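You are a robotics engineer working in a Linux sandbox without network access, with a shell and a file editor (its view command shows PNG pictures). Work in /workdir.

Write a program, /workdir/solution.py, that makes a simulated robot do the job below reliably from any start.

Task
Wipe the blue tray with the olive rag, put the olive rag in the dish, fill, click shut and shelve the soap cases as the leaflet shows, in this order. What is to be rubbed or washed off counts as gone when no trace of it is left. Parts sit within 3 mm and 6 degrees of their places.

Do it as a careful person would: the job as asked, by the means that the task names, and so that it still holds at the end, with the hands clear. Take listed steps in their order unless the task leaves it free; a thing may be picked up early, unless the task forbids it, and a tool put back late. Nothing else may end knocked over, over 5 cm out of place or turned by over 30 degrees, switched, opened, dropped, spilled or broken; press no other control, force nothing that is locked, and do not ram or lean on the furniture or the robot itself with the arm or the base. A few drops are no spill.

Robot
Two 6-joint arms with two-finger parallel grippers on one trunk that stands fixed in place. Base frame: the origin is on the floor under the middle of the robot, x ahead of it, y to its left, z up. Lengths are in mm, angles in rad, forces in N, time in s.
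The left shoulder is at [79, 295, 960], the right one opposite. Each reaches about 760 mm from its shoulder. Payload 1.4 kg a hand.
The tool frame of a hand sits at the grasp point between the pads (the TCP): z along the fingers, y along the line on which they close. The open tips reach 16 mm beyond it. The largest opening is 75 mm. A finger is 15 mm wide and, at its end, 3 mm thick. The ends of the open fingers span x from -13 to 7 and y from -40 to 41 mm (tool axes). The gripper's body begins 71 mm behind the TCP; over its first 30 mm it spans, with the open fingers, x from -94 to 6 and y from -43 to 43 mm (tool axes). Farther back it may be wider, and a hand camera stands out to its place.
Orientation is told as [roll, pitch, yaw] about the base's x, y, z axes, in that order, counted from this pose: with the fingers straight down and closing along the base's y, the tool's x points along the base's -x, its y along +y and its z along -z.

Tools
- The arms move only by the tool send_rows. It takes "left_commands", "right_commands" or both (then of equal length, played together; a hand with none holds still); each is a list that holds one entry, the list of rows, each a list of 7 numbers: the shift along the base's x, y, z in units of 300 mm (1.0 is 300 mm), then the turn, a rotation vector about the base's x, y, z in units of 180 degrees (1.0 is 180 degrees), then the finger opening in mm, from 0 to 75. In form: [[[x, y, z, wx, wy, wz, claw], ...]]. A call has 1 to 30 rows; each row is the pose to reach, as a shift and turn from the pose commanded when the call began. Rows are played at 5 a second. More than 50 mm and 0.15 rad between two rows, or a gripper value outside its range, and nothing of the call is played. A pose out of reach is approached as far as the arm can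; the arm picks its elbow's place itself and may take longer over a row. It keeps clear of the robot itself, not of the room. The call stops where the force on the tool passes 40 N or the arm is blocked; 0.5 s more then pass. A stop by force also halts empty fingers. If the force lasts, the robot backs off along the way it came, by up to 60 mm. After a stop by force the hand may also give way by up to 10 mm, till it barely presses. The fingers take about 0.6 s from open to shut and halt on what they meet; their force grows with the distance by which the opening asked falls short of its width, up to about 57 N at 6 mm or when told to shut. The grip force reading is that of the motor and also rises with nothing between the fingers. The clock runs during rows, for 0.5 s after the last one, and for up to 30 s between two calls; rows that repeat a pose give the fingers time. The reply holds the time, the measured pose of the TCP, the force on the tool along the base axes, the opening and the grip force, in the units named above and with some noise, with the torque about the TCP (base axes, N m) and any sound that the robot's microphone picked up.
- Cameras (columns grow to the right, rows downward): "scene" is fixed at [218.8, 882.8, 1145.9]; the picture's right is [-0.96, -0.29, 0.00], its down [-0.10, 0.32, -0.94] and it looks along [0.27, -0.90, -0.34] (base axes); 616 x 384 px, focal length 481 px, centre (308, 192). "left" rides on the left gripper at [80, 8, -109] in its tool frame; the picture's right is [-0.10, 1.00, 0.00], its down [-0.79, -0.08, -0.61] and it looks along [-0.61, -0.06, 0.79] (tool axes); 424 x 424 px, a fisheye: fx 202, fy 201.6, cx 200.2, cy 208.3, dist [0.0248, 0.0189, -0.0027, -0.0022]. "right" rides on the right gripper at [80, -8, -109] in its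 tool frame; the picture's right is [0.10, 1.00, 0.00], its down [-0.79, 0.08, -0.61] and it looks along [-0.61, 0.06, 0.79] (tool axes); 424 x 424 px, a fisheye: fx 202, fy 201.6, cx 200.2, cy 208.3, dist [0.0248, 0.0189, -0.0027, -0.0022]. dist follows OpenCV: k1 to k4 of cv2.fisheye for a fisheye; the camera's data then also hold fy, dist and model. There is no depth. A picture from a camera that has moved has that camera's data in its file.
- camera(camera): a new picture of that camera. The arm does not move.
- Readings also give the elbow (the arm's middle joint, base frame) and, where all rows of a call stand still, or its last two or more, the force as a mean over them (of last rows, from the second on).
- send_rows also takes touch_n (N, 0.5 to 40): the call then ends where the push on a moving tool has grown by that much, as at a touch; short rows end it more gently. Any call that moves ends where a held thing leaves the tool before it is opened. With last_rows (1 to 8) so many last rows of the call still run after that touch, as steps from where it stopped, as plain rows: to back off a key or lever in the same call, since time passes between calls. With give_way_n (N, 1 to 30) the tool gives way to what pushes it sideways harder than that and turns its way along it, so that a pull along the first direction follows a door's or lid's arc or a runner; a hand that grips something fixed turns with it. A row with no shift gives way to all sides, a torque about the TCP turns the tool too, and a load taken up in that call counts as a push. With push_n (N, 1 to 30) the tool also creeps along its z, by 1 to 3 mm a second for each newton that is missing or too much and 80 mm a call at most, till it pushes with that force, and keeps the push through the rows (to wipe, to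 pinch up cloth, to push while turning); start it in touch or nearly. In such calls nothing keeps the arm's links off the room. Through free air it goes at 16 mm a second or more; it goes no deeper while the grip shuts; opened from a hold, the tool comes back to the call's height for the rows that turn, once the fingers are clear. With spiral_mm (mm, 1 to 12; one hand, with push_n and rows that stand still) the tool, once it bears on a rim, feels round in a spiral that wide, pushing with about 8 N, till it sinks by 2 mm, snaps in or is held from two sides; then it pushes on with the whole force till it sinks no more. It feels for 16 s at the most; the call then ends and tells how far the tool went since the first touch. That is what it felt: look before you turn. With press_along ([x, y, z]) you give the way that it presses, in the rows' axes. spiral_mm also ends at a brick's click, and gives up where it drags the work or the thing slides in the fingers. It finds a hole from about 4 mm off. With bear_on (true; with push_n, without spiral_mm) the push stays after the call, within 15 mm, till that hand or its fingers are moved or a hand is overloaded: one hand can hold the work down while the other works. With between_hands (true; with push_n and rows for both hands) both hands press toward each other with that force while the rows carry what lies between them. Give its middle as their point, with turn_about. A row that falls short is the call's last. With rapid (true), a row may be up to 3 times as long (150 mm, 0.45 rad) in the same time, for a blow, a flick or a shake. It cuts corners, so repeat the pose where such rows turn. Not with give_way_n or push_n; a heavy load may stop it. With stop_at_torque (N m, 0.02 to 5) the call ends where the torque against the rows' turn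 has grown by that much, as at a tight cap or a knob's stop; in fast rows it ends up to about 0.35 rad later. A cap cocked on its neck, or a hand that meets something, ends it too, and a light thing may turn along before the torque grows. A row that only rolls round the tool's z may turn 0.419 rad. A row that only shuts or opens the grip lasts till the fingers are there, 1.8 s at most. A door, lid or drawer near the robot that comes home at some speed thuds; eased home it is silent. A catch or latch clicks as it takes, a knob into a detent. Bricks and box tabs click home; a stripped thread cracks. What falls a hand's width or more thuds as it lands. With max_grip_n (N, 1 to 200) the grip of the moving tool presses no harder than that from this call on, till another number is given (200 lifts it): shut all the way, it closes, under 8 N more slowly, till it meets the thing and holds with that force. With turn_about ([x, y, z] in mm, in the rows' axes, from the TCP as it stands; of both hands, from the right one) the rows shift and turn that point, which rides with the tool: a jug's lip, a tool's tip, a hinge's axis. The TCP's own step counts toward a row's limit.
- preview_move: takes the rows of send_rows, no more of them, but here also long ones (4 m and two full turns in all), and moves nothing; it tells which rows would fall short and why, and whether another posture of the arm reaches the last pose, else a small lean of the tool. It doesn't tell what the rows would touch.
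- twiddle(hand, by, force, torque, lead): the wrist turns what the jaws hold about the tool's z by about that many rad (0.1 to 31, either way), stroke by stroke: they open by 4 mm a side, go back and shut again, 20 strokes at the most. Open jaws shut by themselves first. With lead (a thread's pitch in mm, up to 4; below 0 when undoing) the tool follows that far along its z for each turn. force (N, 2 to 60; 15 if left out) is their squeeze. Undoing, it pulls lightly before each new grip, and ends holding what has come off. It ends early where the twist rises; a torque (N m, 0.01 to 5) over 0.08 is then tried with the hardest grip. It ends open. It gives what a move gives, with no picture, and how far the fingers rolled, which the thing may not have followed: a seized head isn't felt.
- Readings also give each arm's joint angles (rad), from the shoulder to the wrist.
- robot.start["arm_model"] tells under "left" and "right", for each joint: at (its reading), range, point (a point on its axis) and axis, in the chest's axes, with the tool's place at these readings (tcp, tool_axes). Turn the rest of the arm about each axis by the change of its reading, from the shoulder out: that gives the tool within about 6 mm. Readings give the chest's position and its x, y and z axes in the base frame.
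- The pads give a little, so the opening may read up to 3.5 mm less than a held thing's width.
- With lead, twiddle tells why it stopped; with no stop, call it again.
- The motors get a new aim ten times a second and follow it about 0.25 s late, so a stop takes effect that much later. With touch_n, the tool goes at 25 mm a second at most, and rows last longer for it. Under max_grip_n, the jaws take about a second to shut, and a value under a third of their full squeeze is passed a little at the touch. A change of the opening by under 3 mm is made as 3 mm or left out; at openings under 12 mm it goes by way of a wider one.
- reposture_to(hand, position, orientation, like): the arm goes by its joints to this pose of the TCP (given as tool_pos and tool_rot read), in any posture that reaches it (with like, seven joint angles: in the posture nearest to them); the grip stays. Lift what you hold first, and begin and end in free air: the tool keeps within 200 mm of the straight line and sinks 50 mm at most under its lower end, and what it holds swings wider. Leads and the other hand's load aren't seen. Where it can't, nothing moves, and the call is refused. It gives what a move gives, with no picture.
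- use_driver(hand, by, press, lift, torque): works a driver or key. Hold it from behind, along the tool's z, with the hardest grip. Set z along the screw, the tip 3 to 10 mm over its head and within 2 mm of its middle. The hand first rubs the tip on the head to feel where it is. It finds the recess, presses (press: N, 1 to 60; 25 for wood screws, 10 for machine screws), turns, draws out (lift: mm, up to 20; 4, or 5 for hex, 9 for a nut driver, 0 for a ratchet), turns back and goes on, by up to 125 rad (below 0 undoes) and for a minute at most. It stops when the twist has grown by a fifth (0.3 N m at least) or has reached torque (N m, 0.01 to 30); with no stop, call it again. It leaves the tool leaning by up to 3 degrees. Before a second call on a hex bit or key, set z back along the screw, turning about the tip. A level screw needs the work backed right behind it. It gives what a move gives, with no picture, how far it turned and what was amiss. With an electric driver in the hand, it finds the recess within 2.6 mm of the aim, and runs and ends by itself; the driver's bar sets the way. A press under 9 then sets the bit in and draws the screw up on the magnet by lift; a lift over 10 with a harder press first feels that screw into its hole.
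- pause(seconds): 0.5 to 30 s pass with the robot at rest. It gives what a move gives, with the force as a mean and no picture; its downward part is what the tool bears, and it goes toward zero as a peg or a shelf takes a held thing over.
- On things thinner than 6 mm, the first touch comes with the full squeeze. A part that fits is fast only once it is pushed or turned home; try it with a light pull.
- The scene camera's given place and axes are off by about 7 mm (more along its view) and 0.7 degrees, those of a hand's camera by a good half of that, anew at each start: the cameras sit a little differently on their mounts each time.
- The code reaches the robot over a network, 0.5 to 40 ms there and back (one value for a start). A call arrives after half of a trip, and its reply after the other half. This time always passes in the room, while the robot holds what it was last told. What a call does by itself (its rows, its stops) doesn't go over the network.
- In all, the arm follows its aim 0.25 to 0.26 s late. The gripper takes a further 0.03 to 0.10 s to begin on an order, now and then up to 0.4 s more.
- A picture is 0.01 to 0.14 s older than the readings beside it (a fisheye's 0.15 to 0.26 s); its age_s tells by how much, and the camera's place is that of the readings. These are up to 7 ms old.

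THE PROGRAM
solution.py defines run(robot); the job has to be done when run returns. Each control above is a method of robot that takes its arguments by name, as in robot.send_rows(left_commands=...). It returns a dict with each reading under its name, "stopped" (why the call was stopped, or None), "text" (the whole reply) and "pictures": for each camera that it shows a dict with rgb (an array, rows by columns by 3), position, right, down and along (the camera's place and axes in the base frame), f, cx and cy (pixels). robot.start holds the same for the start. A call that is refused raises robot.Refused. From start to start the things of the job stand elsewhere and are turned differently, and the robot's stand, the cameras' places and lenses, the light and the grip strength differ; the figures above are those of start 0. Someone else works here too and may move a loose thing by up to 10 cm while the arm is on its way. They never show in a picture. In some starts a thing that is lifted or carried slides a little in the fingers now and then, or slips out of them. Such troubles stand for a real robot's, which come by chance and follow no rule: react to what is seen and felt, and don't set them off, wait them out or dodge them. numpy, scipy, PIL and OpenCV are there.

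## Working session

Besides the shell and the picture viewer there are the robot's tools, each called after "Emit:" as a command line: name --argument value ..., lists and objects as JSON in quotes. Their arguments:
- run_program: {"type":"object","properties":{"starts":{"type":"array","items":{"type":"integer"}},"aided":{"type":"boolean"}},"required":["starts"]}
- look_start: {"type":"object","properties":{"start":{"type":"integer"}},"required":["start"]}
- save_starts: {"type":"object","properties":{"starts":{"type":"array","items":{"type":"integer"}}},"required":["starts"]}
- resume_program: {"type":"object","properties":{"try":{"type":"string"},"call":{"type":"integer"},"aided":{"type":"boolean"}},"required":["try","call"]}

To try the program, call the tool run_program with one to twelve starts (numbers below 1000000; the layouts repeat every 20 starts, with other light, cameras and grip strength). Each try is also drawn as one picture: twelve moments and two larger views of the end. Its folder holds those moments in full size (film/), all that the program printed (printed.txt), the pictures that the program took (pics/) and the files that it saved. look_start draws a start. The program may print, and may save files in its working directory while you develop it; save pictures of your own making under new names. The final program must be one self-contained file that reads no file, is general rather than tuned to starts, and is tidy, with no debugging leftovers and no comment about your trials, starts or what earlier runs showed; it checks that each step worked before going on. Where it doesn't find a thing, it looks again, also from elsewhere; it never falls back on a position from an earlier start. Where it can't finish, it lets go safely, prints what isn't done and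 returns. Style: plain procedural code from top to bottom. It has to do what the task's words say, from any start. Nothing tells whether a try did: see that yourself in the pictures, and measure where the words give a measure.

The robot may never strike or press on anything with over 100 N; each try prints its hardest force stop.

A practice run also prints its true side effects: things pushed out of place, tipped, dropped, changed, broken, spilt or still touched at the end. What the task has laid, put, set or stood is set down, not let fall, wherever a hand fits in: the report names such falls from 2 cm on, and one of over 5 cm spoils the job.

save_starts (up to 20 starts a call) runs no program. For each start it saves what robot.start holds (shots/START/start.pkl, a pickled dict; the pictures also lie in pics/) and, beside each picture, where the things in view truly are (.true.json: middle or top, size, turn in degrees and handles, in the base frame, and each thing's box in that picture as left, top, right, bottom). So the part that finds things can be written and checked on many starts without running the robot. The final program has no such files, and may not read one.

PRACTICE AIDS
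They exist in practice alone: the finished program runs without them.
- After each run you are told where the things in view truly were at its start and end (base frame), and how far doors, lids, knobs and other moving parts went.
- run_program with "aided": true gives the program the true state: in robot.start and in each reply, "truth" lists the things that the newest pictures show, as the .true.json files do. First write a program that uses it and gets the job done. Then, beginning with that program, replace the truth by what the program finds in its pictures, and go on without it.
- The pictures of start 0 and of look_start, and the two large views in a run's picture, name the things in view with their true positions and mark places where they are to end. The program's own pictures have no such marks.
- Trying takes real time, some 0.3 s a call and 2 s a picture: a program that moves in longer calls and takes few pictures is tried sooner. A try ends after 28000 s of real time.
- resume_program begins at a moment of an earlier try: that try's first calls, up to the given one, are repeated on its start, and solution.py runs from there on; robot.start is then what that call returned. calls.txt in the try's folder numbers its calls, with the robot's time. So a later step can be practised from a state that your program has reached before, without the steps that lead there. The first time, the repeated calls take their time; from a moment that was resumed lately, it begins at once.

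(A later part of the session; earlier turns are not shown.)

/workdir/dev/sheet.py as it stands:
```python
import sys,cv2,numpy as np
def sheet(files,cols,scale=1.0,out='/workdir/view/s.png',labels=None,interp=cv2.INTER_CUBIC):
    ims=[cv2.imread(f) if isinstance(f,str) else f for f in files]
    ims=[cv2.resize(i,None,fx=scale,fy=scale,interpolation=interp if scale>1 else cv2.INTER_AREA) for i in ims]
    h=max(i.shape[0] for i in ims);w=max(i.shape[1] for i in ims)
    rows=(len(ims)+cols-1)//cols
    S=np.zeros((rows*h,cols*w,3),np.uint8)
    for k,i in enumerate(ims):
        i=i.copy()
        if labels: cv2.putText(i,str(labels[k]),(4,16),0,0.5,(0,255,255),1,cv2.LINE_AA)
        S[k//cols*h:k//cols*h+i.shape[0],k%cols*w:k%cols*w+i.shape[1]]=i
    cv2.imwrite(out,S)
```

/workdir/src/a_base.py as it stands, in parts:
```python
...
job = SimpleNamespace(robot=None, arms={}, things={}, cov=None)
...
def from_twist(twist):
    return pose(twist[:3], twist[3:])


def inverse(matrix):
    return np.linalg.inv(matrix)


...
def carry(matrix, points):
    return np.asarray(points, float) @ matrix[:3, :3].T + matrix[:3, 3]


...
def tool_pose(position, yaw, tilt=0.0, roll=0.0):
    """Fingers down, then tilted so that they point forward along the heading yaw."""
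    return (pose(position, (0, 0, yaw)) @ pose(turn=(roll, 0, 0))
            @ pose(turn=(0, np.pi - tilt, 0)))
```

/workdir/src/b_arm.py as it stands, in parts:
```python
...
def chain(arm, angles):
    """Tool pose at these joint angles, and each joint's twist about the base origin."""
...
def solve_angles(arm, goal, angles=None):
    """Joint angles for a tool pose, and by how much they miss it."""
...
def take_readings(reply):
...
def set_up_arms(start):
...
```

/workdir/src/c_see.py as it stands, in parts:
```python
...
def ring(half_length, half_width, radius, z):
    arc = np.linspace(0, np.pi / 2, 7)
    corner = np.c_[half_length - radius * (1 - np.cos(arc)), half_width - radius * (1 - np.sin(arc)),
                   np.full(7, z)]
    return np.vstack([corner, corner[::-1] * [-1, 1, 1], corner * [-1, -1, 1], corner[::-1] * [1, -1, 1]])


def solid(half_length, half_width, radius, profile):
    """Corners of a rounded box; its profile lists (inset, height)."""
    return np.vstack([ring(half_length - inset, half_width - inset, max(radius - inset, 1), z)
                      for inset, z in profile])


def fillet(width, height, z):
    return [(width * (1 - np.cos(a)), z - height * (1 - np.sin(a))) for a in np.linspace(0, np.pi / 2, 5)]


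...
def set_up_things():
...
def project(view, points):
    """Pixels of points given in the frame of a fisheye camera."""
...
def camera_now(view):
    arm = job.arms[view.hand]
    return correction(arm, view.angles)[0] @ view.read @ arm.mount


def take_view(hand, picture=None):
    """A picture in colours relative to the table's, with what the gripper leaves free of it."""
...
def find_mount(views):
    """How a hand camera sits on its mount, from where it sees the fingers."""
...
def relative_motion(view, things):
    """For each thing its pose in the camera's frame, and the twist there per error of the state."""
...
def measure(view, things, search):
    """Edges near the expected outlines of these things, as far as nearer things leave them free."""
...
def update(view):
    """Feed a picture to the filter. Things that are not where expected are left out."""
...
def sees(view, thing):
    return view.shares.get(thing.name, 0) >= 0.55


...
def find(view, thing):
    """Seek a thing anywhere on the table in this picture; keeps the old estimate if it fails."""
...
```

View /workdir/view/s.png

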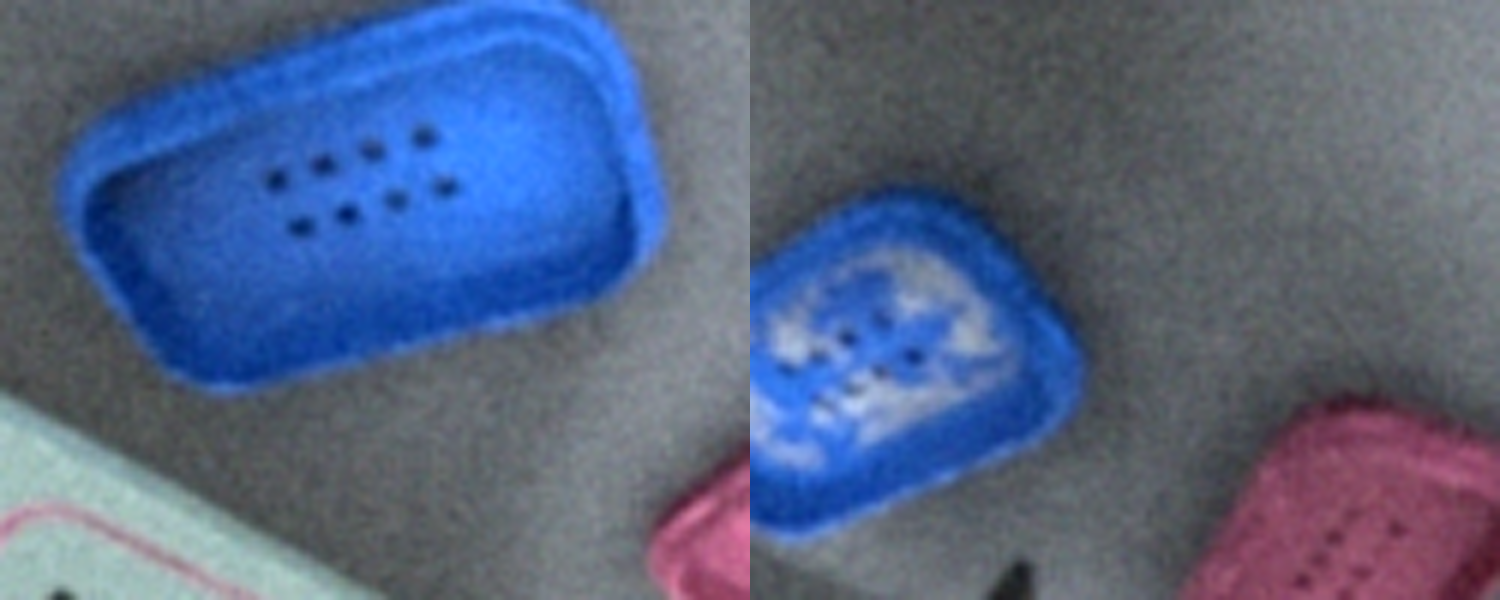

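```bash
cd /workdir; python3 - <<'EOF'
import sys,cv2,numpy as np
sys.path.insert(0,'dev')
from sheet import sheet
g=lambda i:np.uint8(np.clip(i*1.4,0,255))
a=cv2.imread('runs/007_start5/pics/058_left.png')[0:190,250:424]
b=cv2.imread('runs/007_start5/pics/054_left.png')[10:200,250:424]
c=cv2.imread('runs/007_start5/pics/054_left.png')[100:290,0:174]
d=cv2.imread('runs/007_start5/pics/072_scene.png')[100:250,160:310]
sheet([g(a),g(b),g(c),g(d)],2,4)
EOF
ls view | head -50
```

```text
a.png
b.png
c.png
s.png
```

View /workdir/view/s.png

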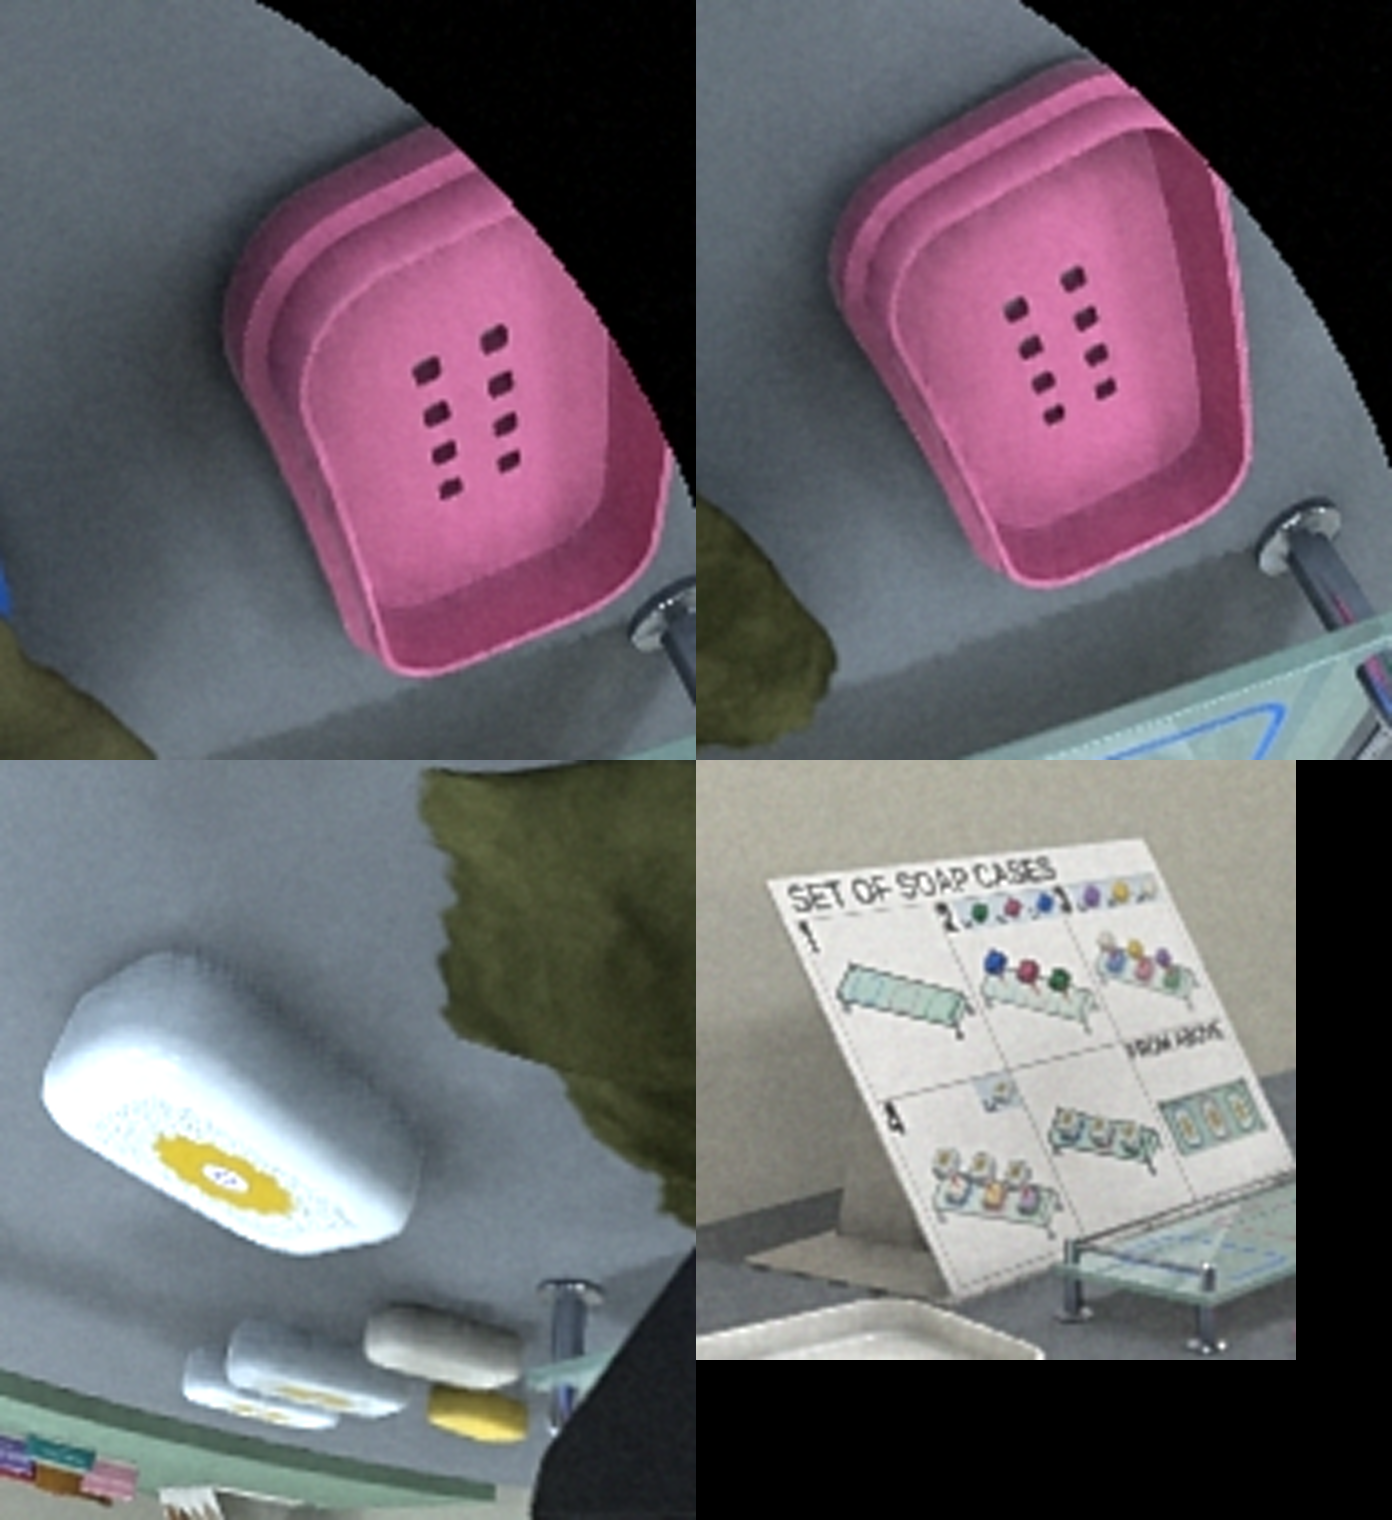

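```bash
cd /workdir; cat > dev/rp.py <<'EOF'
import pickle, glob, sys, types, numpy as np
sys.path.insert(0,'/workdir/dev')
from sheet import sheet
def load(*extra):
    m=types.ModuleType('sol')
    src=''.join(open('/workdir/src/'+f).read() for f in ('a_base.py','b_arm.py','c_see.py')+extra)
    exec(compile(src,'sol','exec'),m.__dict__)
    np.set_printoptions(precision=1,suppress=True,linewidth=170)
    return m
def log_of(run): return pickle.load(open(glob.glob(f'/workdir/runs/{run}*/log.pkl')[0],'rb'))
def begin(m,L):
    m.job.arms={}; m.job.things={}
    m.set_up_things(); m.set_up_arms(L[0][2])
def steps(m,L,last=10**9):
    """yields (index, view) for hand pictures"""
    for i,(n,k,r) in enumerate(L[1:last+1],1):
        if n=='camera':
            h=k['camera']
            if h!='scene': yield i,m.take_view(h,r['pictures'][h])
        elif 'left_tool_pos' in r: m.take_readings(r)
def show(T):
    from scipy.spatial.transform import Rotation
    return np.r_[T[:3,3],np.degrees(Rotation.from_matrix(T[:3,:3]).as_euler('xyz'))]
def crop(m,view,T,rings,half=70,s=5,gain=1.4,cam=None):
    import cv2
    seen=m.inverse(m.camera_now(view) if cam is None else cam)@T
    c=m.project(view,m.carry(seen,[0,0,10]))
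    M=np.array([[s,0,half*s-s*c[0]],[0,s,half*s-s*c[1]]])
    im=cv2.warpAffine(np.uint8(np.clip(view.lens['rgb'][...,::-1]*gain,0,255)),M,(2*half*s,2*half*s),flags=cv2.INTER_CUBIC)
    for r,col in rings:
        d=np.vstack([np.linspace(a,b,max(2,int(np.linalg.norm(a-b)/2)+1))[:-1] for a,b in zip(r,np.roll(r,-1,0))])
        for u in m.project(view,m.carry(seen,d)):
            cv2.circle(im,tuple(np.int32(np.round(M@[*u,1]))),1,col,-1)
    return im
EOF
cat > dev/t1.py <<'EOF'
from rp import *
m=load(); L=log_of('007'); begin(m,L)
views={'left':[], 'right':[]}; keep={}
for i,v in steps(m,L,51):
    if i<28:
        views[v.hand].append(v); m.find_mount(views[v.hand][-3:])
    m.update(v)
    if i<28:
        lost=[t for t in m.job.things.values() if t.pose is None]
        if [t for t in lost if m.find(v,t)]: m.update(v)
    if i in (7,10,13,43,46,50): keep[i]=(v,m.camera_now(v),m.job.things['pink tray'].pose,m.job.things['green tray'].pose)
    print(i,v.hand,{k:round(x,2) for k,x in v.shares.items()})
pickle.dump(keep,open('/workdir/dev/keep.pkl','wb'))
ims=[]
for i,(v,cam,T,G) in keep.items():
    rings=[(m.ring(44.1,28.1,17.2,8.4),(0,255,255)),(m.ring(44.1-2.75,28.1-2.75,14.5,14.5),(0,255,0)),(m.ring(38,22,11,0),(255,255,0))]
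    ims.append(crop(m,v,T if i>10 else G,rings,half=70,s=4,cam=cam))
sheet(ims,3)
EOF
cd dev; python3 t1.py
```

```text
3 left {'shelf': np.float64(0.99), 'green tray': np.float64(1.0), 'dish': np.float64(0.98)}
4 left {'shelf': np.float64(0.99), 'green tray': np.float64(1.0), 'dish': np.float64(0.92)}
6 left {'shelf': np.float64(1.0), 'green tray': np.float64(1.0), 'pink tray': np.float64(1.0), 'blue tray': np.float64(0.95), 'dish': np.float64(0.96)}
7 left {'shelf': np.float64(0.99), 'green tray': np.float64(1.0), 'pink tray': np.float64(1.0), 'blue tray': np.float64(1.0), 'dish': np.float64(0.96)}
9 left {'shelf': np.float64(1.0), 'green tray': np.float64(0.98), 'pink tray': np.float64(1.0), 'blue tray': np.float64(1.0), 'white soap': np.float64(0.73), 'dish': np.float64(1.0)}
10 left {'shelf': np.float64(0.98), 'green tray': np.float64(0.99), 'pink tray': np.float64(1.0), 'blue tray': np.float64(1.0), 'white soap': np.float64(0.77), 'dish': np.float64(1.0)}
12 left {'green tray': np.float64(0.99), 'pink tray': np.float64(0.68), 'dish': np.float64(0.6), 'blue tray': np.float64(1.0)}
13 left {'green tray': np.float64(0.94), 'pink tray': np.float64(0.68), 'dish': np.float64(0.6), 'blue tray': np.float64(0.97)}
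16 right {'shelf': np.float64(0.99), 'lid 1': np.float64(1.0), 'lid 2': np.float64(1.0), 'blue tray': np.float64(0.81), 'purple soap': np.float64(0.77), 'pink tray': np.float64(0.73), 'white soap': 0}
17 right {'shelf': np.float64(0.98), 'lid 1': np.float64(1.0), 'lid 2': np.float64(1.0), 'blue tray': np.float64(0.88), 'purple soap': np.float64(0.66), 'pink tray': np.float64(0.7), 'white soap': 0}
19 right {'shelf': np.float64(1.0), 'blue tray': np.float64(1.0), 'pink tray': np.float64(1.0), 'green tray': np.float64(0.67), 'purple soap': np.float64(0.83)}
20 right {'shelf': np.float64(0.99), 'blue tray': np.float64(1.0), 'pink tray': np.float64(1.0), 'purple soap': np.float64(0.63), 'green tray': np.float64(0.6)}
22 right {'shelf': np.float64(1.0), 'white soap': np.float64(0.75), 'blue tray': np.float64(0.99), 'pink tray': np.float64(0.97), 'green tray': np.float64(0.91), 'purple soap': np.float64(0.62)}
23 right {'shelf': np.float64(1.0), 'white soap': np.float64(0.72), 'blue tray': np.float64(1.0), 'pink tray': np.float64(1.0), 'green tray': np.float64(0.85), 'purple soap': np.float64(0.62)}
25 right {'shelf': np.float64(0.98), 'white soap': np.float64(0.69), 'lid 1': np.float64(1.0), 'lid 2': np.float64(1.0), 'blue tray': np.float64(0.92), 'pink tray': np.float64(0.84)}
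26 right {'shelf': np.float64(0.95), 'white soap': np.float64(0.72), 'lid 1': np.float64(1.0), 'lid 2': np.float64(1.0), 'blue tray': np.float64(0.92), 'pink tray': np.float64(0.86)}
29 left {'shelf': np.float64(1.0), 'green tray': np.float64(1.0), 'pink tray': np.float64(0.73), 'dish': np.float64(1.0)}
38 right {'shelf': np.float64(0.89), 'lid 1': np.float64(1.0), 'white soap': np.float64(0.67), 'purple soap': np.float64(0.75), 'blue tray': np.float64(0.8), 'pink tray': np.float64(0.84)}
40 left {'shelf': np.float64(0.98), 'pink tray': np.float64(0.98), 'blue tray': np.float64(1.0), 'white soap': np.float64(0.7), 'lid 1': np.float64(0.92)}
41 right {'shelf': np.float64(0.9), 'lid 1': np.float64(1.0), 'purple soap': np.float64(0.82), 'blue tray': np.float64(0.91), 'pink tray': np.float64(0.75), 'white soap': 0}
43 left {'shelf': np.float64(1.0), 'pink tray': np.float64(0.97), 'blue tray': np.float64(0.91), 'white soap': np.float64(0.65), 'lid 1': np.float64(0.82), 'lid 2': np.float64(0.68)}
44 right {'shelf': np.float64(0.88), 'lid 1': np.float64(1.0), 'purple soap': np.float64(0.78), 'blue tray': np.float64(0.76), 'pink tray': np.float64(0.59), 'white soap': 0}
46 left {'shelf': np.float64(0.93), 'pink tray': np.float64(1.0), 'white soap': np.float64(0.71), 'lid 1': np.float64(0.59), 'lid 2': np.float64(0.61)}
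48 right {'shelf': np.float64(0.94), 'lid 1': np.float64(1.0), 'purple soap': np.float64(0.73), 'white soap': 0, 'pink tray': 0}
50 left {'shelf': np.float64(0.84), 'pink tray': np.float64(0.99), 'blue tray': np.float64(0.97), 'white soap': np.float64(0.73), 'lid 2': np.float64(0.73), 'lid 1': 0}
51 right {'shelf': np.float64(0.78), 'lid 1': np.float64(1.0), 'purple soap': np.float64(0.93), 'white soap': 0, 'pink tray': 0}
```

View /workdir/view/s.png

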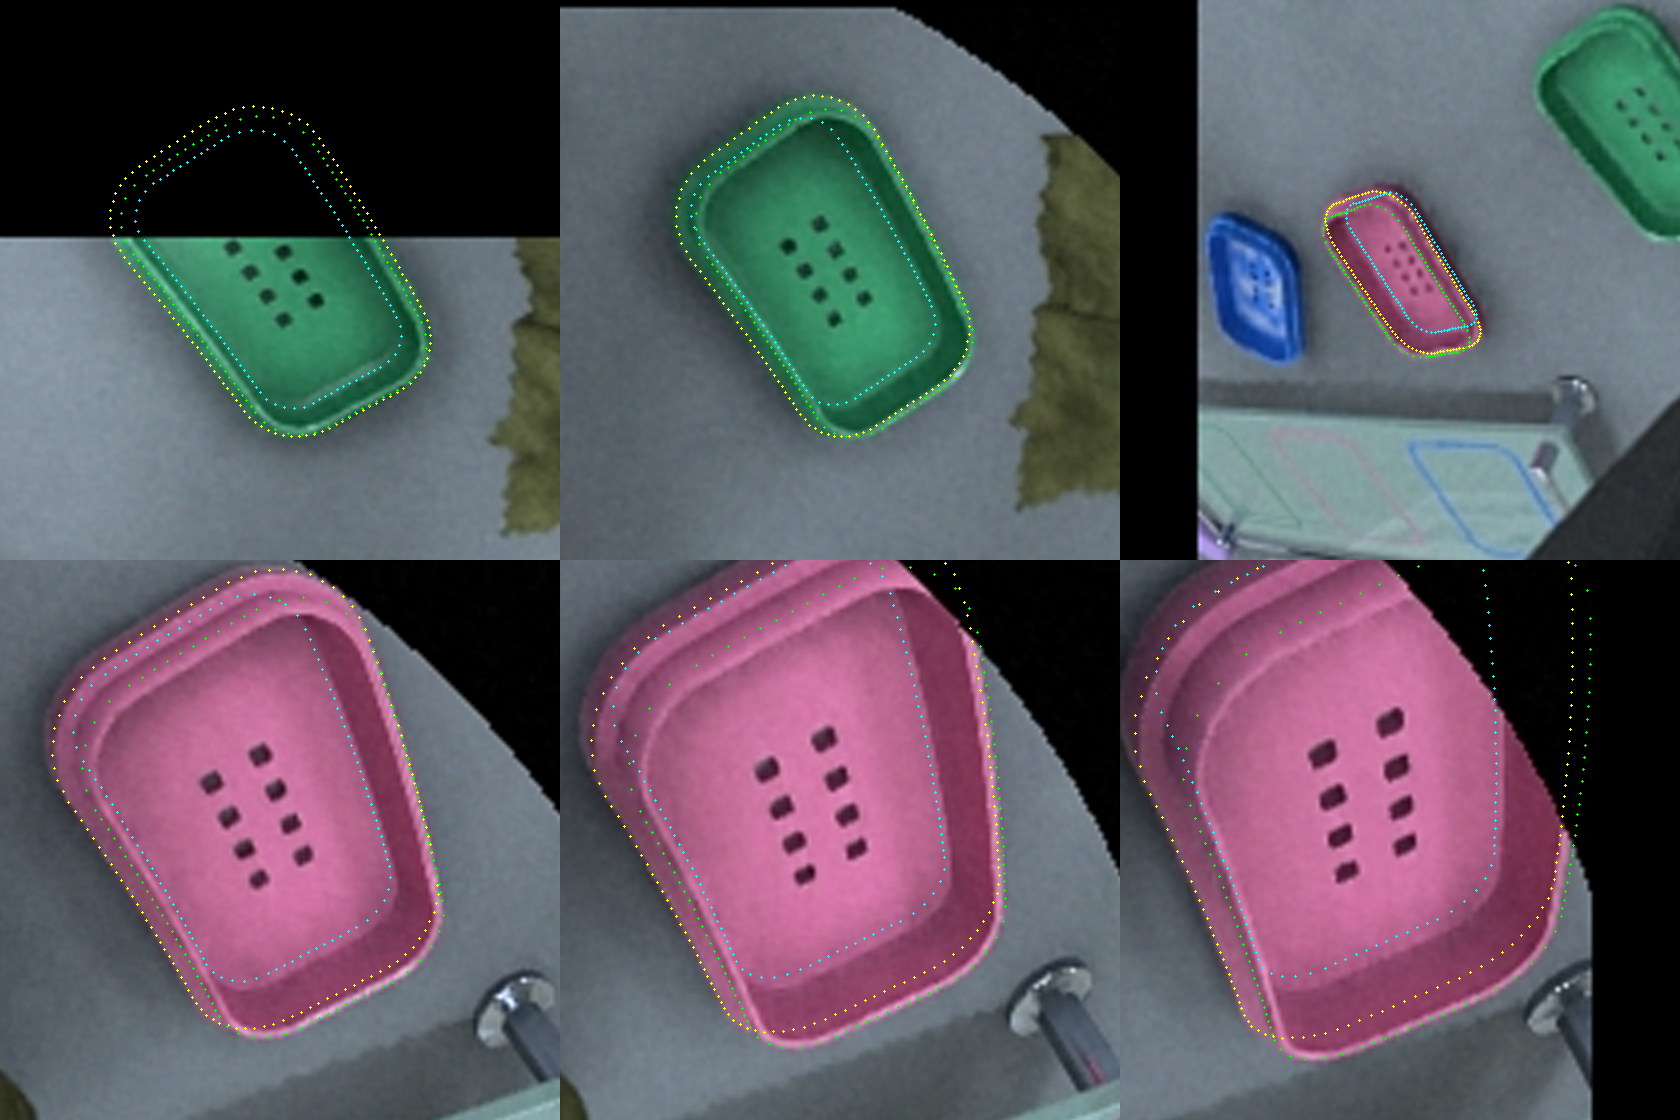

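```bash
cd /workdir/dev; cat > shapefit.py <<'EOF'
from rp import *
import cv2
from scipy.optimize import least_squares
from scipy.sparse import lil_matrix
def hull_px(m,view,corners):
    middle=corners.mean(0)/np.linalg.norm(corners.mean(0)); across=np.cross([0,1,.01],middle)
    plane=corners@np.c_[across,np.cross(middle,across)]/(corners@middle)[:,None]
    h=corners[cv2.convexHull(np.float32(1000*plane),returnPoints=False)[:,0]]
    d=np.roll(h,-1,0)-h
    return m.project(view,(h[:,None]+d[:,None]*np.arange(6)[:,None]/6).reshape(-1,3))
def signed(poly,pts):
    a=poly; d=np.roll(poly,-1,0)-poly
    t=np.clip(((pts[:,None]-a)*d).sum(-1)/((d*d).sum(-1)+1e-12),0,1)
    e=pts[:,None]-(a+t[...,None]*d); k=np.argmin((e*e).sum(-1),1); e=e[np.arange(len(pts)),k]
    return np.linalg.norm(e,axis=1)*np.sign(e[:,0]*d[k,1]-e[:,1]*d[k,0])
def bundle(m,obs,shape,p0,sig,prior=(1.0,1.0,1.0,.006,.006,.006)):
    """obs: list of (view, seen pose, [(part index, targets)])"""
    n=len(p0); p0=np.array(p0,float)
    def one(k,p,tw):
        v,seen,parts=obs[k]; S=seen@m.from_twist(tw); sh=shape(p)
        return np.concatenate([(signed(hull_px(m,v,m.carry(S,sh[j])),t)-p[-1])/0.3 for j,t in parts]+[tw/prior])
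    def f(x): return np.concatenate([one(k,x[:n],x[n+6*k:n+6*k+6]) for k in range(len(obs))]+[(x[:n]-p0)/sig])
    x0=np.r_[p0,np.zeros(6*len(obs))]
    sizes=[len(one(k,p0,np.zeros(6))) for k in range(len(obs))]
    S=lil_matrix((sum(sizes)+n,len(x0))); S[:,:n]=1; r=0
    for k,s in enumerate(sizes): S[r:r+s,n+6*k:n+6*k+6]=1; r+=s
    res=least_squares(f,x0,jac_sparsity=S,loss='soft_l1',x_scale=np.r_[np.ones(n),np.tile(prior,len(obs))],diff_step=None,max_nfev=25)
    r=0; out=[]
    for s in sizes: out.append(np.median(np.abs(res.fun[r:r+s-6]))*0.3); r+=s
    return res.x[:n],np.array(out),res.x[n:].reshape(-1,6)
def collect(m,view,thing,least=30):
    seen=m.relative_motion(view,[thing])[thing.name][0]
    parts=[([q is e.piece for q in thing.parts].index(True),e.targets[e.sharp]) for e in m.measure(view,[thing],False)]
    parts=[p for p in parts if len(p[1])]
    return (view,seen,parts) if sum(len(p[1]) for p in parts)>=least else None
EOF
cd /workdir; sed -i 's/^TRAY = .*/TRAY = solid(44.0, 28.0, 17.2, fillet(4, -4, 0) + [(0, 7.0), (4.0, 16.0)])/' src/c_see.py
cd dev; cat > t2.py <<'EOF'
from shapefit import *
m=load(); obs=[]
for run in ('007','005'):
  L=log_of(run); begin(m,L); views={'left':[], 'right':[]}
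  for i,v in steps(m,L,51 if run=='007' else 61):
    if i<28:
        views[v.hand].append(v); m.find_mount(views[v.hand][-3:])
    m.update(v)
    if i<28:
        lost=[t for t in m.job.things.values() if t.pose is None and t.kind not in ('soap',)]
        if [t for t in lost if m.find(v,t)]: m.update(v)
    if run=='005' and i<28: continue
    for n in ('pink tray','green tray','blue tray'):
        t=m.job.things[n]
        if m.sees(v,t) and (n!='blue tray' or i<39 or run=='005'):
            o=collect(m,v,t)
            if o and np.linalg.norm(o[1][:3,3])<330: obs.append(o)
print(len(obs))
def shape(p):
    hl,hw,r,fw,fh,sh,ins,lr,top,b=p
    return [np.vstack([m.solid(hl,hw,r,m.fillet(fw,-fh,0)+[(0,sh)]),m.ring(hl-ins,hw-ins,lr,top)])]
p,res,tw=bundle(m,obs,shape,[44,28,17.2,4,4,7,4,13.2,16,0],[.02,.3,2,3,3,3,2,2,.3,.3])
np.set_printoptions(precision=2); print(p); print(res); print(tw.mean(0),tw.std(0))
EOF
time python3 t2.py
```

```text
47
[44.01 28.1  17.1   5.05  7.1   8.52  3.07 14.03 14.31  0.2 ]
[0.11 0.11 0.08 0.1  0.08 0.1  0.11 0.09 0.12 0.09 0.1  0.09 0.1  0.11 0.11 0.09 0.19 0.15 0.16 0.13 0.09 0.07 0.08 0.1  0.1  0.25 0.13 0.25 0.21 0.19 0.24 0.23 0.22
 0.26 0.21 0.21 0.16 0.23 0.25 0.14 0.24 0.31 0.16 0.26 0.2  0.22 0.19]
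[-0.1  -0.19 -0.05  0.   -0.    0.  ] [0.48 0.48 0.72 0.01 0.01 0.01]
real	0m37.102s
user	0m50.696s
sys	0m0.662s
```

```bash
cd /workdir/dev; cat > t1.py <<'EOF'
from rp import *
m=load(); L=log_of('007'); begin(m,L)
views={'left':[], 'right':[]}; keep={}
for i,v in steps(m,L,51):
    if i<28:
        views[v.hand].append(v); m.find_mount(views[v.hand][-3:])
    m.update(v)
    if i<28:
        lost=[t for t in m.job.things.values() if t.pose is None and t.kind!='soap']
        if [t for t in lost if m.find(v,t)]: m.update(v)
    if i in (10,13,29,43,46,50): keep[i]=(v,m.camera_now(v),m.job.things['pink tray'].pose,m.job.things['green tray'].pose)
ims=[]
for i,(v,cam,T,G) in keep.items():
    rings=[(m.ring(44.,28.,17.2,7),(0,255,255)),(m.ring(40,24,13.2,16),(0,255,0))]
    ims.append(crop(m,v,T if i>10 else G,rings,half=70 if i in (10,43,46,50) else 35,s=4 if i in (10,43,46,50) else 8,cam=cam))
sheet(ims,3)
EOF
python3 t1.py
```

```text
(no output)
```

View /workdir/view/s.png

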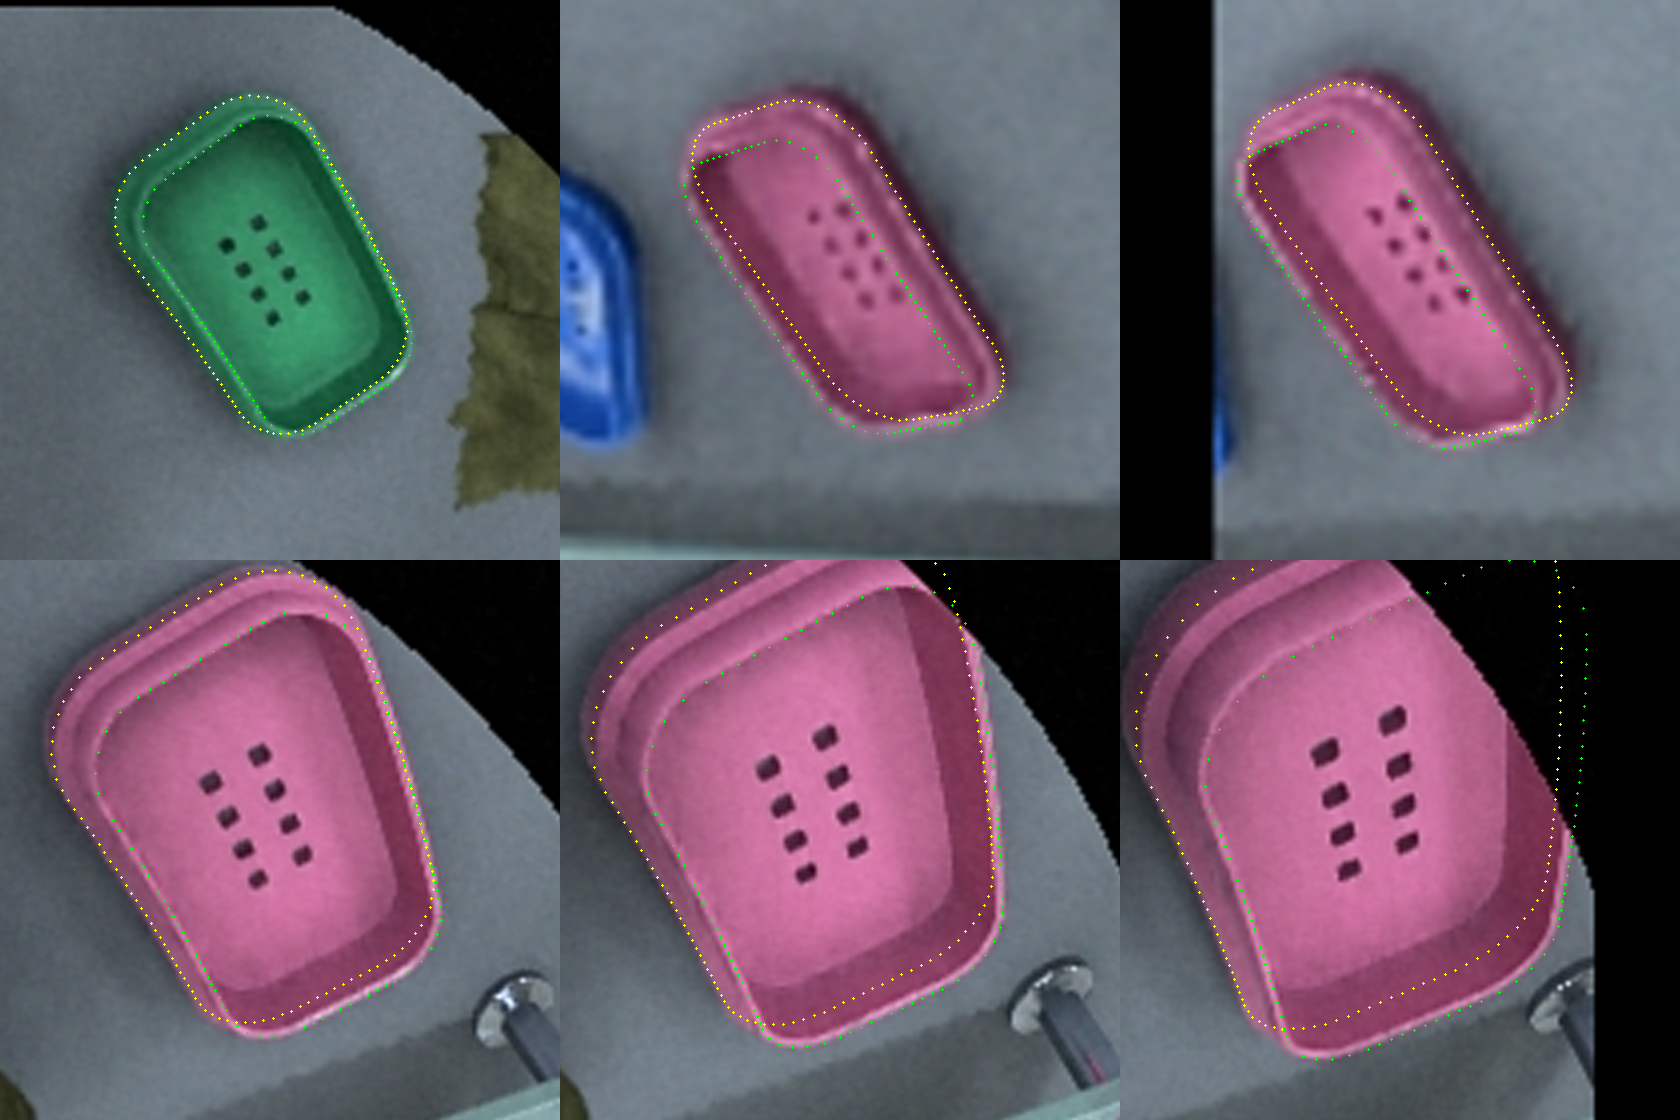

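```bash
cd /workdir/dev; cat > t2.py <<'EOF'
from shapefit import *
import os
e=float(sys.argv[1])
m=load(); obs=[]
tv=m.take_view
def take_view(h,p):
    v=tv(h,p); b=(np.maximum(v.rgb.mean(2),15)/100)**e
    for c in m.CONTRAST: v.contrast[c]=v.contrast[c]/b
    return v
m.take_view=take_view
for run in ('007','005'):
  L=log_of(run); begin(m,L); views={'left':[], 'right':[]}
  for i,v in steps(m,L,51 if run=='007' else 61):
    if i<28:
        views[v.hand].append(v); m.find_mount(views[v.hand][-3:])
    m.update(v)
    if i<28:
        lost=[t for t in m.job.things.values() if t.pose is None and t.kind not in ('soap',)]
        if [t for t in lost if m.find(v,t)]: m.update(v)
    if run=='005' and i<28: continue
    for n in ('pink tray','green tray','blue tray'):
        t=m.job.things[n]
        if m.sees(v,t) and (n!='blue tray' or i<39 or run=='005'):
            o=collect(m,v,t)
            if o and np.linalg.norm(o[1][:3,3])<330: obs.append(o)
print(e,len(obs))
def shape(p):
    hl,hw,r,fw,fh,sh,ins,lr,top,b=p
    return [np.vstack([m.solid(hl,hw,r,m.fillet(fw,-fh,0)+[(0,sh)]),m.ring(hl-ins,hw-ins,lr,top)])]
p,res,tw=bundle(m,obs,shape,[44,28,17.2,4,4,7,4,13.2,16,0],[.02,.3,2,3,3,3,2,2,.3,.3])
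np.set_printoptions(precision=2); print(p); print(res[:25].mean(),res[25:].mean()); print(tw.mean(0),tw.std(0))
EOF
export OMP_NUM_THREADS=1 OPENBLAS_NUM_THREADS=1; (python3 t2.py 0.5 > o1 & python3 t2.py 1.0 > o2; wait); cat o1 o2
```

```text
0.5 48
[44.13 28.17 17.1   9.78  6.5   8.76  2.99 14.29 14.29  0.09]
0.1525010562109872 0.23980374716016425
[-0.48 -0.12 -0.27  0.   -0.   -0.  ] [0.73 0.83 1.46 0.01 0.01 0.01]
1.0 38
[44.02 27.82 16.89  9.25  5.62  5.51  3.67 13.29 12.9   0.36]
0.17773475606023542 0.19749941458214654
[-0.11  0.05  0.28 -0.01 -0.01 -0.  ] [0.89 0.77 1.79 0.01 0.02 0.01]
```

```bash
cd /workdir; sed -i 's/^TRAY = .*/TRAY = solid(44.0, 28.1, 17.1, fillet(4.6, -5.8, 0) + [(0, 8.3), (3.7, 15.4)])/' src/c_see.py; cd dev; cat > t3.py <<'EOF'
from rp import *
import json
m=load(); L=log_of('007'); begin(m,L); D=m.DEG
a=m.job.arms['left']; print(a.limits.round(2).tolist()); print(a.points)
def reach(hand,head,yaw,tilt,z,elbow):
    arm=m.job.arms[hand]; lo,hi=350,900
    for _ in range(8):
        r=(lo+hi)/2; p=arm.shoulder[:2,3]+r*np.array([np.cos(head),np.sin(head)])
        q,miss=m.solve_angles(arm,m.tool_pose((*p,z),yaw,tilt))
        ok=miss<1 and np.minimum(q-arm.limits[0],arm.limits[1]-q).min()>0.05 and q[2]>elbow
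        lo,hi=(r,hi) if ok else (lo,r)
    return int(lo)
for z in (765,800,850):
  for el in (0.6,0.45):
    print('z',z,'elbow',el,'tilts 0..60', [reach('left',0,0,t*D,z,el) for t in (0,10,20,30,40,45,50,60)])
for off in (20,40,60,90):
    print('off',off,[reach('right',off*D,0,t*D,800,0.5) for t in (0,10,20,30,40,45)])
for s in range(20):
    T=json.load(open(glob.glob(f'/workdir/shots/{s}/pics/*scene.true.json')[0]))['things']
    print(s,' '.join(f"{t['name'][:2] if 'tray' not in t['name'] else t['name'][0].upper()}:{int((t.get('centre') or t['top'])[0])},{int((t.get('centre') or t['top'])[1])},{int((t.get('yaw',90)+180)%180-90)}" for t in T))
EOF
python3 t3.py
```

```text
[[-2.58, -1.54, 0.03, -1.54, 0.03, -2.06], [3.02, 2.06, 3.05, 1.54, 3.11, 2.06]]
[[ 60.  300.  -40.9]
 [ 77.4 290.2   0. ]
 [127.6 262.1 257.7]
 [347.7 138.8 257.5]
 [382.4 119.3 183.6]
 [347.9 138.3 148.2]]
z 765 elbow 0.6 tilts 0..60 [481, 521, 564, 607, 646, 665, 683, 710]
z 765 elbow 0.45 tilts 0..60 [485, 528, 571, 614, 652, 670, 687, 717]
z 800 elbow 0.6 tilts 0..60 [476, 517, 560, 603, 644, 663, 680, 713]
z 800 elbow 0.45 tilts 0..60 [481, 524, 566, 609, 650, 670, 687, 717]
z 850 elbow 0.6 tilts 0..60 [466, 506, 549, 594, 637, 657, 676, 710]
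z 850 elbow 0.45 tilts 0..60 [472, 513, 556, 599, 642, 663, 683, 715]
off 20 [483, 521, 562, 603, 642, 659]
off 40 [489, 521, 556, 588, 618, 633]
off 60 [500, 524, 543, 564, 582, 592]
off 90 [521, 524, 521, 519, 513, 506]
0 ol:446,371,0 B:434,10,-23 di:653,313,-21 wh:545,-314,13 P:492,117,-35 ye:555,-438,10 G:474,217,9 pu:633,-234,22 pa:405,-124,5 pa:435,-215,-8 pa:417,-332,32 en:653,313,-21
1 ol:423,409,0 B:454,15,12 di:633,404,-11 wh:558,-254,19 P:460,157,-5 ye:634,-328,-26 G:398,266,-3 pu:679,-237,35 pa:452,-78,11 pa:411,-197,-10 pa:483,-357,-9 en:633,404,-11
2 ol:440,357,0 B:415,-54,5 di:642,324,15 wh:512,-326,28 P:432,107,-13 ye:603,-386,-29 G:394,195,-4 pu:712,-242,-21 pa:536,-226,-17 pa:412,-191,-12 pa:401,-355,-20
3 ol:372,436,0 B:394,49,-10 di:635,442,11 wh:650,-244,-13 P:427,161,4 ye:537,-211,-5 G:435,313,24 pu:649,-124,8 pa:419,-46,5 pa:399,-150,30 pa:415,-247,9
4 ol:397,425,0 B:459,45,-17 di:638,438,12 wh:647,-280,37 P:462,163,-3 ye:475,-342,-13 G:387,310,12 pu:558,-207,39 pa:425,-85,28 pa:427,-182,8 pa:430,-266,-3 en:638,438,12
5 ol:471,307,0 B:468,-78,-37 di:689,274,-19 wh:509,-308,-3 P:474,30,3 ye:582,-417,-29 G:429,175,21 pu:677,-375,23 pa:394,-182,-26 pa:483,-399,-1 pa:474,-480,-8
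6 ol:482,317,0 B:472,-85,25 di:643,232,1 wh:599,-428,-8 P:444,50,18 ye:490,-388,-50 G:451,187,10 pu:673,-324,9 pa:460,-188,16 pa:427,-283,-3 pa:372,-376,4
7 ol:437,338,0 B:406,-32,44 di:610,286,-10 wh:499,-277,-12 P:490,92,2 ye:528,-452,4 G:403,211,-5 pu:682,-257,-22 pa:394,-171,11 pa:386,-260,-1 pa:365,-362,5 en:610,286,-10
8 ol:425,389,0 B:452,34,3 di:655,377,-26 wh:543,-240,7 P:393,115,18 ye:505,-384,-4 G:471,252,-31 pu:679,-258,4 pa:393,-58,8 pa:419,-159,-13 pa:409,-269,-12
9 ol:429,370,0 B:408,-45,9 di:603,334,-3 wh:495,-240,-9 P:365,121,-10 ye:503,-433,-17 G:390,226,-28 pu:689,-239,21 pa:438,-145,2 pa:366,-238,-12 pa:350,-355,-7 en:603,334,-3
10 ol:397,415,0 B:412,59,11 di:603,418,28 wh:646,-296,9 P:429,160,-8 ye:508,-371,12 G:406,251,6 pu:644,-201,7 pa:424,-79,10 pa:482,-165,0 pa:486,-254,8 en:603,418,28
11 ol:466,374,0 B:469,32,-8 di:656,344,-15 wh:606,-340,16 P:424,138,-4 ye:522,-405,0 G:417,234,28 pu:605,-268,-3 pa:404,-132,-9 pa:385,-220,2 pa:494,-227,-12
12 ol:399,406,0 B:444,20,34 di:594,394,0 wh:541,-236,5 P:376,124,23 ye:606,-364,23 G:409,282,0 pu:550,-155,32 pa:456,-78,13 pa:393,-199,10 pa:430,-318,19 en:594,394,0
13 ol:438,380,0 B:456,-32,10 di:684,363,22 wh:522,-288,18 P:484,80,22 ye:509,-416,-41 G:378,188,6 pu:614,-188,-20 pa:426,-116,-7 pa:406,-231,-5 pa:401,-320,-7
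14 ol:455,378,0 B:439,-6,34 di:723,347,-1 wh:549,-276,18 P:468,127,-21 ye:614,-367,-12 G:533,249,-25 pu:641,-286,-1 pa:469,-141,-6 pa:403,-221,-2 pa:447,-370,-32
15 ol:449,333,0 B:435,-77,-5 di:753,245,13 wh:526,-322,-7 P:466,27,-19 ye:501,-435,5 G:489,166,15 pu:615,-355,41 pa:437,-165,9 pa:419,-252,-12 pa:407,-345,-17
16 ol:453,353,0 B:477,-32,-31 di:722,252,28 wh:597,-382,-25 P:409,96,-3 ye:530,-276,-46 G:432,219,4 pu:675,-284,20 pa:488,-127,-2 pa:386,-236,-11 pa:395,-352,-40
17 ol:422,363,0 B:490,-32,-18 di:587,314,-5 wh:533,-276,2 P:374,91,-6 ye:616,-386,4 G:378,212,43 pu:680,-278,-7 pa:413,-127,-5 pa:417,-243,-3 pa:388,-345,-5 en:587,314,-5
18 ol:469,341,0 B:427,-58,0 di:757,291,-7 wh:606,-390,11 P:413,57,-27 ye:493,-459,-14 G:495,162,-1 pu:630,-310,24 pa:472,-144,-12 pa:436,-248,19 pa:431,-380,-2
19 ol:419,381,0 B:379,-17,16 di:586,330,0 wh:505,-255,38 P:403,137,11 ye:512,-427,27 G:406,247,27 pu:647,-212,7 pa:428,-113,-17 pa:383,-207,-1 pa:360,-318,-12 en:586,330,0
```

```bash
cd /workdir/dev; cat > t4.py <<'EOF'
from rp import *
m=load(); L=log_of('007'); begin(m,L); D=m.DEG
np.set_printoptions(precision=3,suppress=True)
for h in ('left','right'):
    a=m.job.arms[h]; print(a.rest, a.limits); print(np.c_[a.points,a.axes]); print(a.tool)
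    T,tw=m.chain(a,np.array([0,0,0,0,np.pi/2,0.])); print(T); print(tw[3:].T, np.cross(tw[3:].T,tw[:3].T))
print(L[0][2]['arm_model'].keys())
for s in (0,3,11):
    st=pickle.load(open(f'/workdir/shots/{s}/start.pkl','rb')); print(st['chest position'],st['chest axes'],st['arm_model']['left']['point'][0], st['left_tool_pos'],st['right_tool_pos'])
EOF
python3 t4.py
```

```text
[0.511 0.22  1.592 1.326 1.56  0.511] [[-2.583 -1.536  0.035 -1.536  0.035 -2.059]
 [ 3.019  2.059  3.054  1.536  3.107  2.059]]
[[ 60.    300.    -40.9     0.      0.     -1.   ]
 [ 77.4   290.2     0.      0.489   0.872   0.   ]
 [127.6   262.1   257.7     0.489   0.872   0.   ]
 [347.7   138.8   257.5     0.489   0.872   0.   ]
 [382.4   119.3   183.6     0.872  -0.489   0.004]
 [347.9   138.3   148.2     0.002   0.011   1.   ]]
[[ -1.      0.     -0.002 303.6  ]
 [  0.      1.     -0.011 136.8  ]
 [  0.002  -0.011  -1.     17.3  ]
 [  0.      0.      0.      1.   ]]
[[   1.       0.      -0.      64.025]
 [  -0.       1.       0.     299.907]
 [   0.      -0.       1.    1709.377]
 [   0.       0.       0.       1.   ]]
[[ 0.  0. -1.]
 [ 0.  1.  0.]
 [ 0.  1. -0.]
 [ 0.  1.  0.]
 [-1.  0. -0.]
 [ 0. -0. -1.]] [[  60.06   299.888    0.   ]
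 [  79.96    -0.019  960.   ]
 [  79.934   -0.019 1224.043]
 [  19.907   -0.005 1469.082]
 [  -0.034  299.848 1543.135]
 [  20.167  299.814   -0.021]]
[-0.631  0.084  1.759  1.293  1.581 -0.631] [[-2.583 -1.536  0.035 -1.536  0.035 -2.059]
 [ 3.019  2.059  3.054  1.536  3.107  2.059]]
[[  60.    -300.     -40.9      0.       0.       1.   ]
 [  76.2   -311.8      0.       0.59     0.807    0.   ]
 [  94.1   -324.9    263.1      0.59     0.807    0.   ]
 [ 297.6   -473.8    255.       0.59     0.807    0.   ]
 [ 329.8   -497.4    181.2     -0.807    0.59    -0.006]
 [ 297.9   -474.5    145.7     -0.001   -0.011   -1.   ]]
[[  -1.       0.001   -0.001  253.8  ]
 [   0.001    1.      -0.011 -475.9  ]
 [   0.001   -0.011   -1.      14.7  ]
 [   0.       0.       0.       1.   ]]
[[   1.       0.       0.      63.846]
 [  -0.       1.      -0.    -300.104]
 [  -0.       0.       1.    1709.435]
 [   0.       0.       0.       1.   ]]
[[ 0.  0.  1.]
 [ 0.  1.  0.]
 [ 0.  1.  0.]
 [ 0.  1.  0.]
 [ 1. -0. -0.]
 [ 0. -0.  1.]] [[  59.94  -300.112    0.   ]
 [  80.072   -0.024  960.   ]
 [  79.977   -0.024 1224.033]
 [  19.97    -0.006 1469.081]
 [  -0.024 -300.126 1543.116]
 [  19.845 -300.109   -0.006]]
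dict_keys(['left', 'right'])
[0.2, -0.1, 960.1] [[1.0, 0.0, 0.0], [0.0, 1.0, 0.0], [0.0, 0.0, 1.0]] [60.0, 300.0, -40.9] [332.0, 210.9, 976.4] [278.0, -439.0, 995.8]
[-0.2, -0.3, 960.1] [[1.0, 0.0, 0.0], [0.0, 1.0, 0.0], [0.0, 0.0, 1.0]] [60.0, 300.0, -40.9] [288.8, 270.0, 1021.6] [297.5, -405.2, 975.5]
[0.0, 0.0, 960.0] [[1.0, 0.0003, 0.0], [-0.0003, 1.0, 0.0], [0.0, 0.0, 1.0]] [60.0, 300.0, -40.9] [284.6, 173.1, 1032.4] [284.5, -429.4, 975.4]
```

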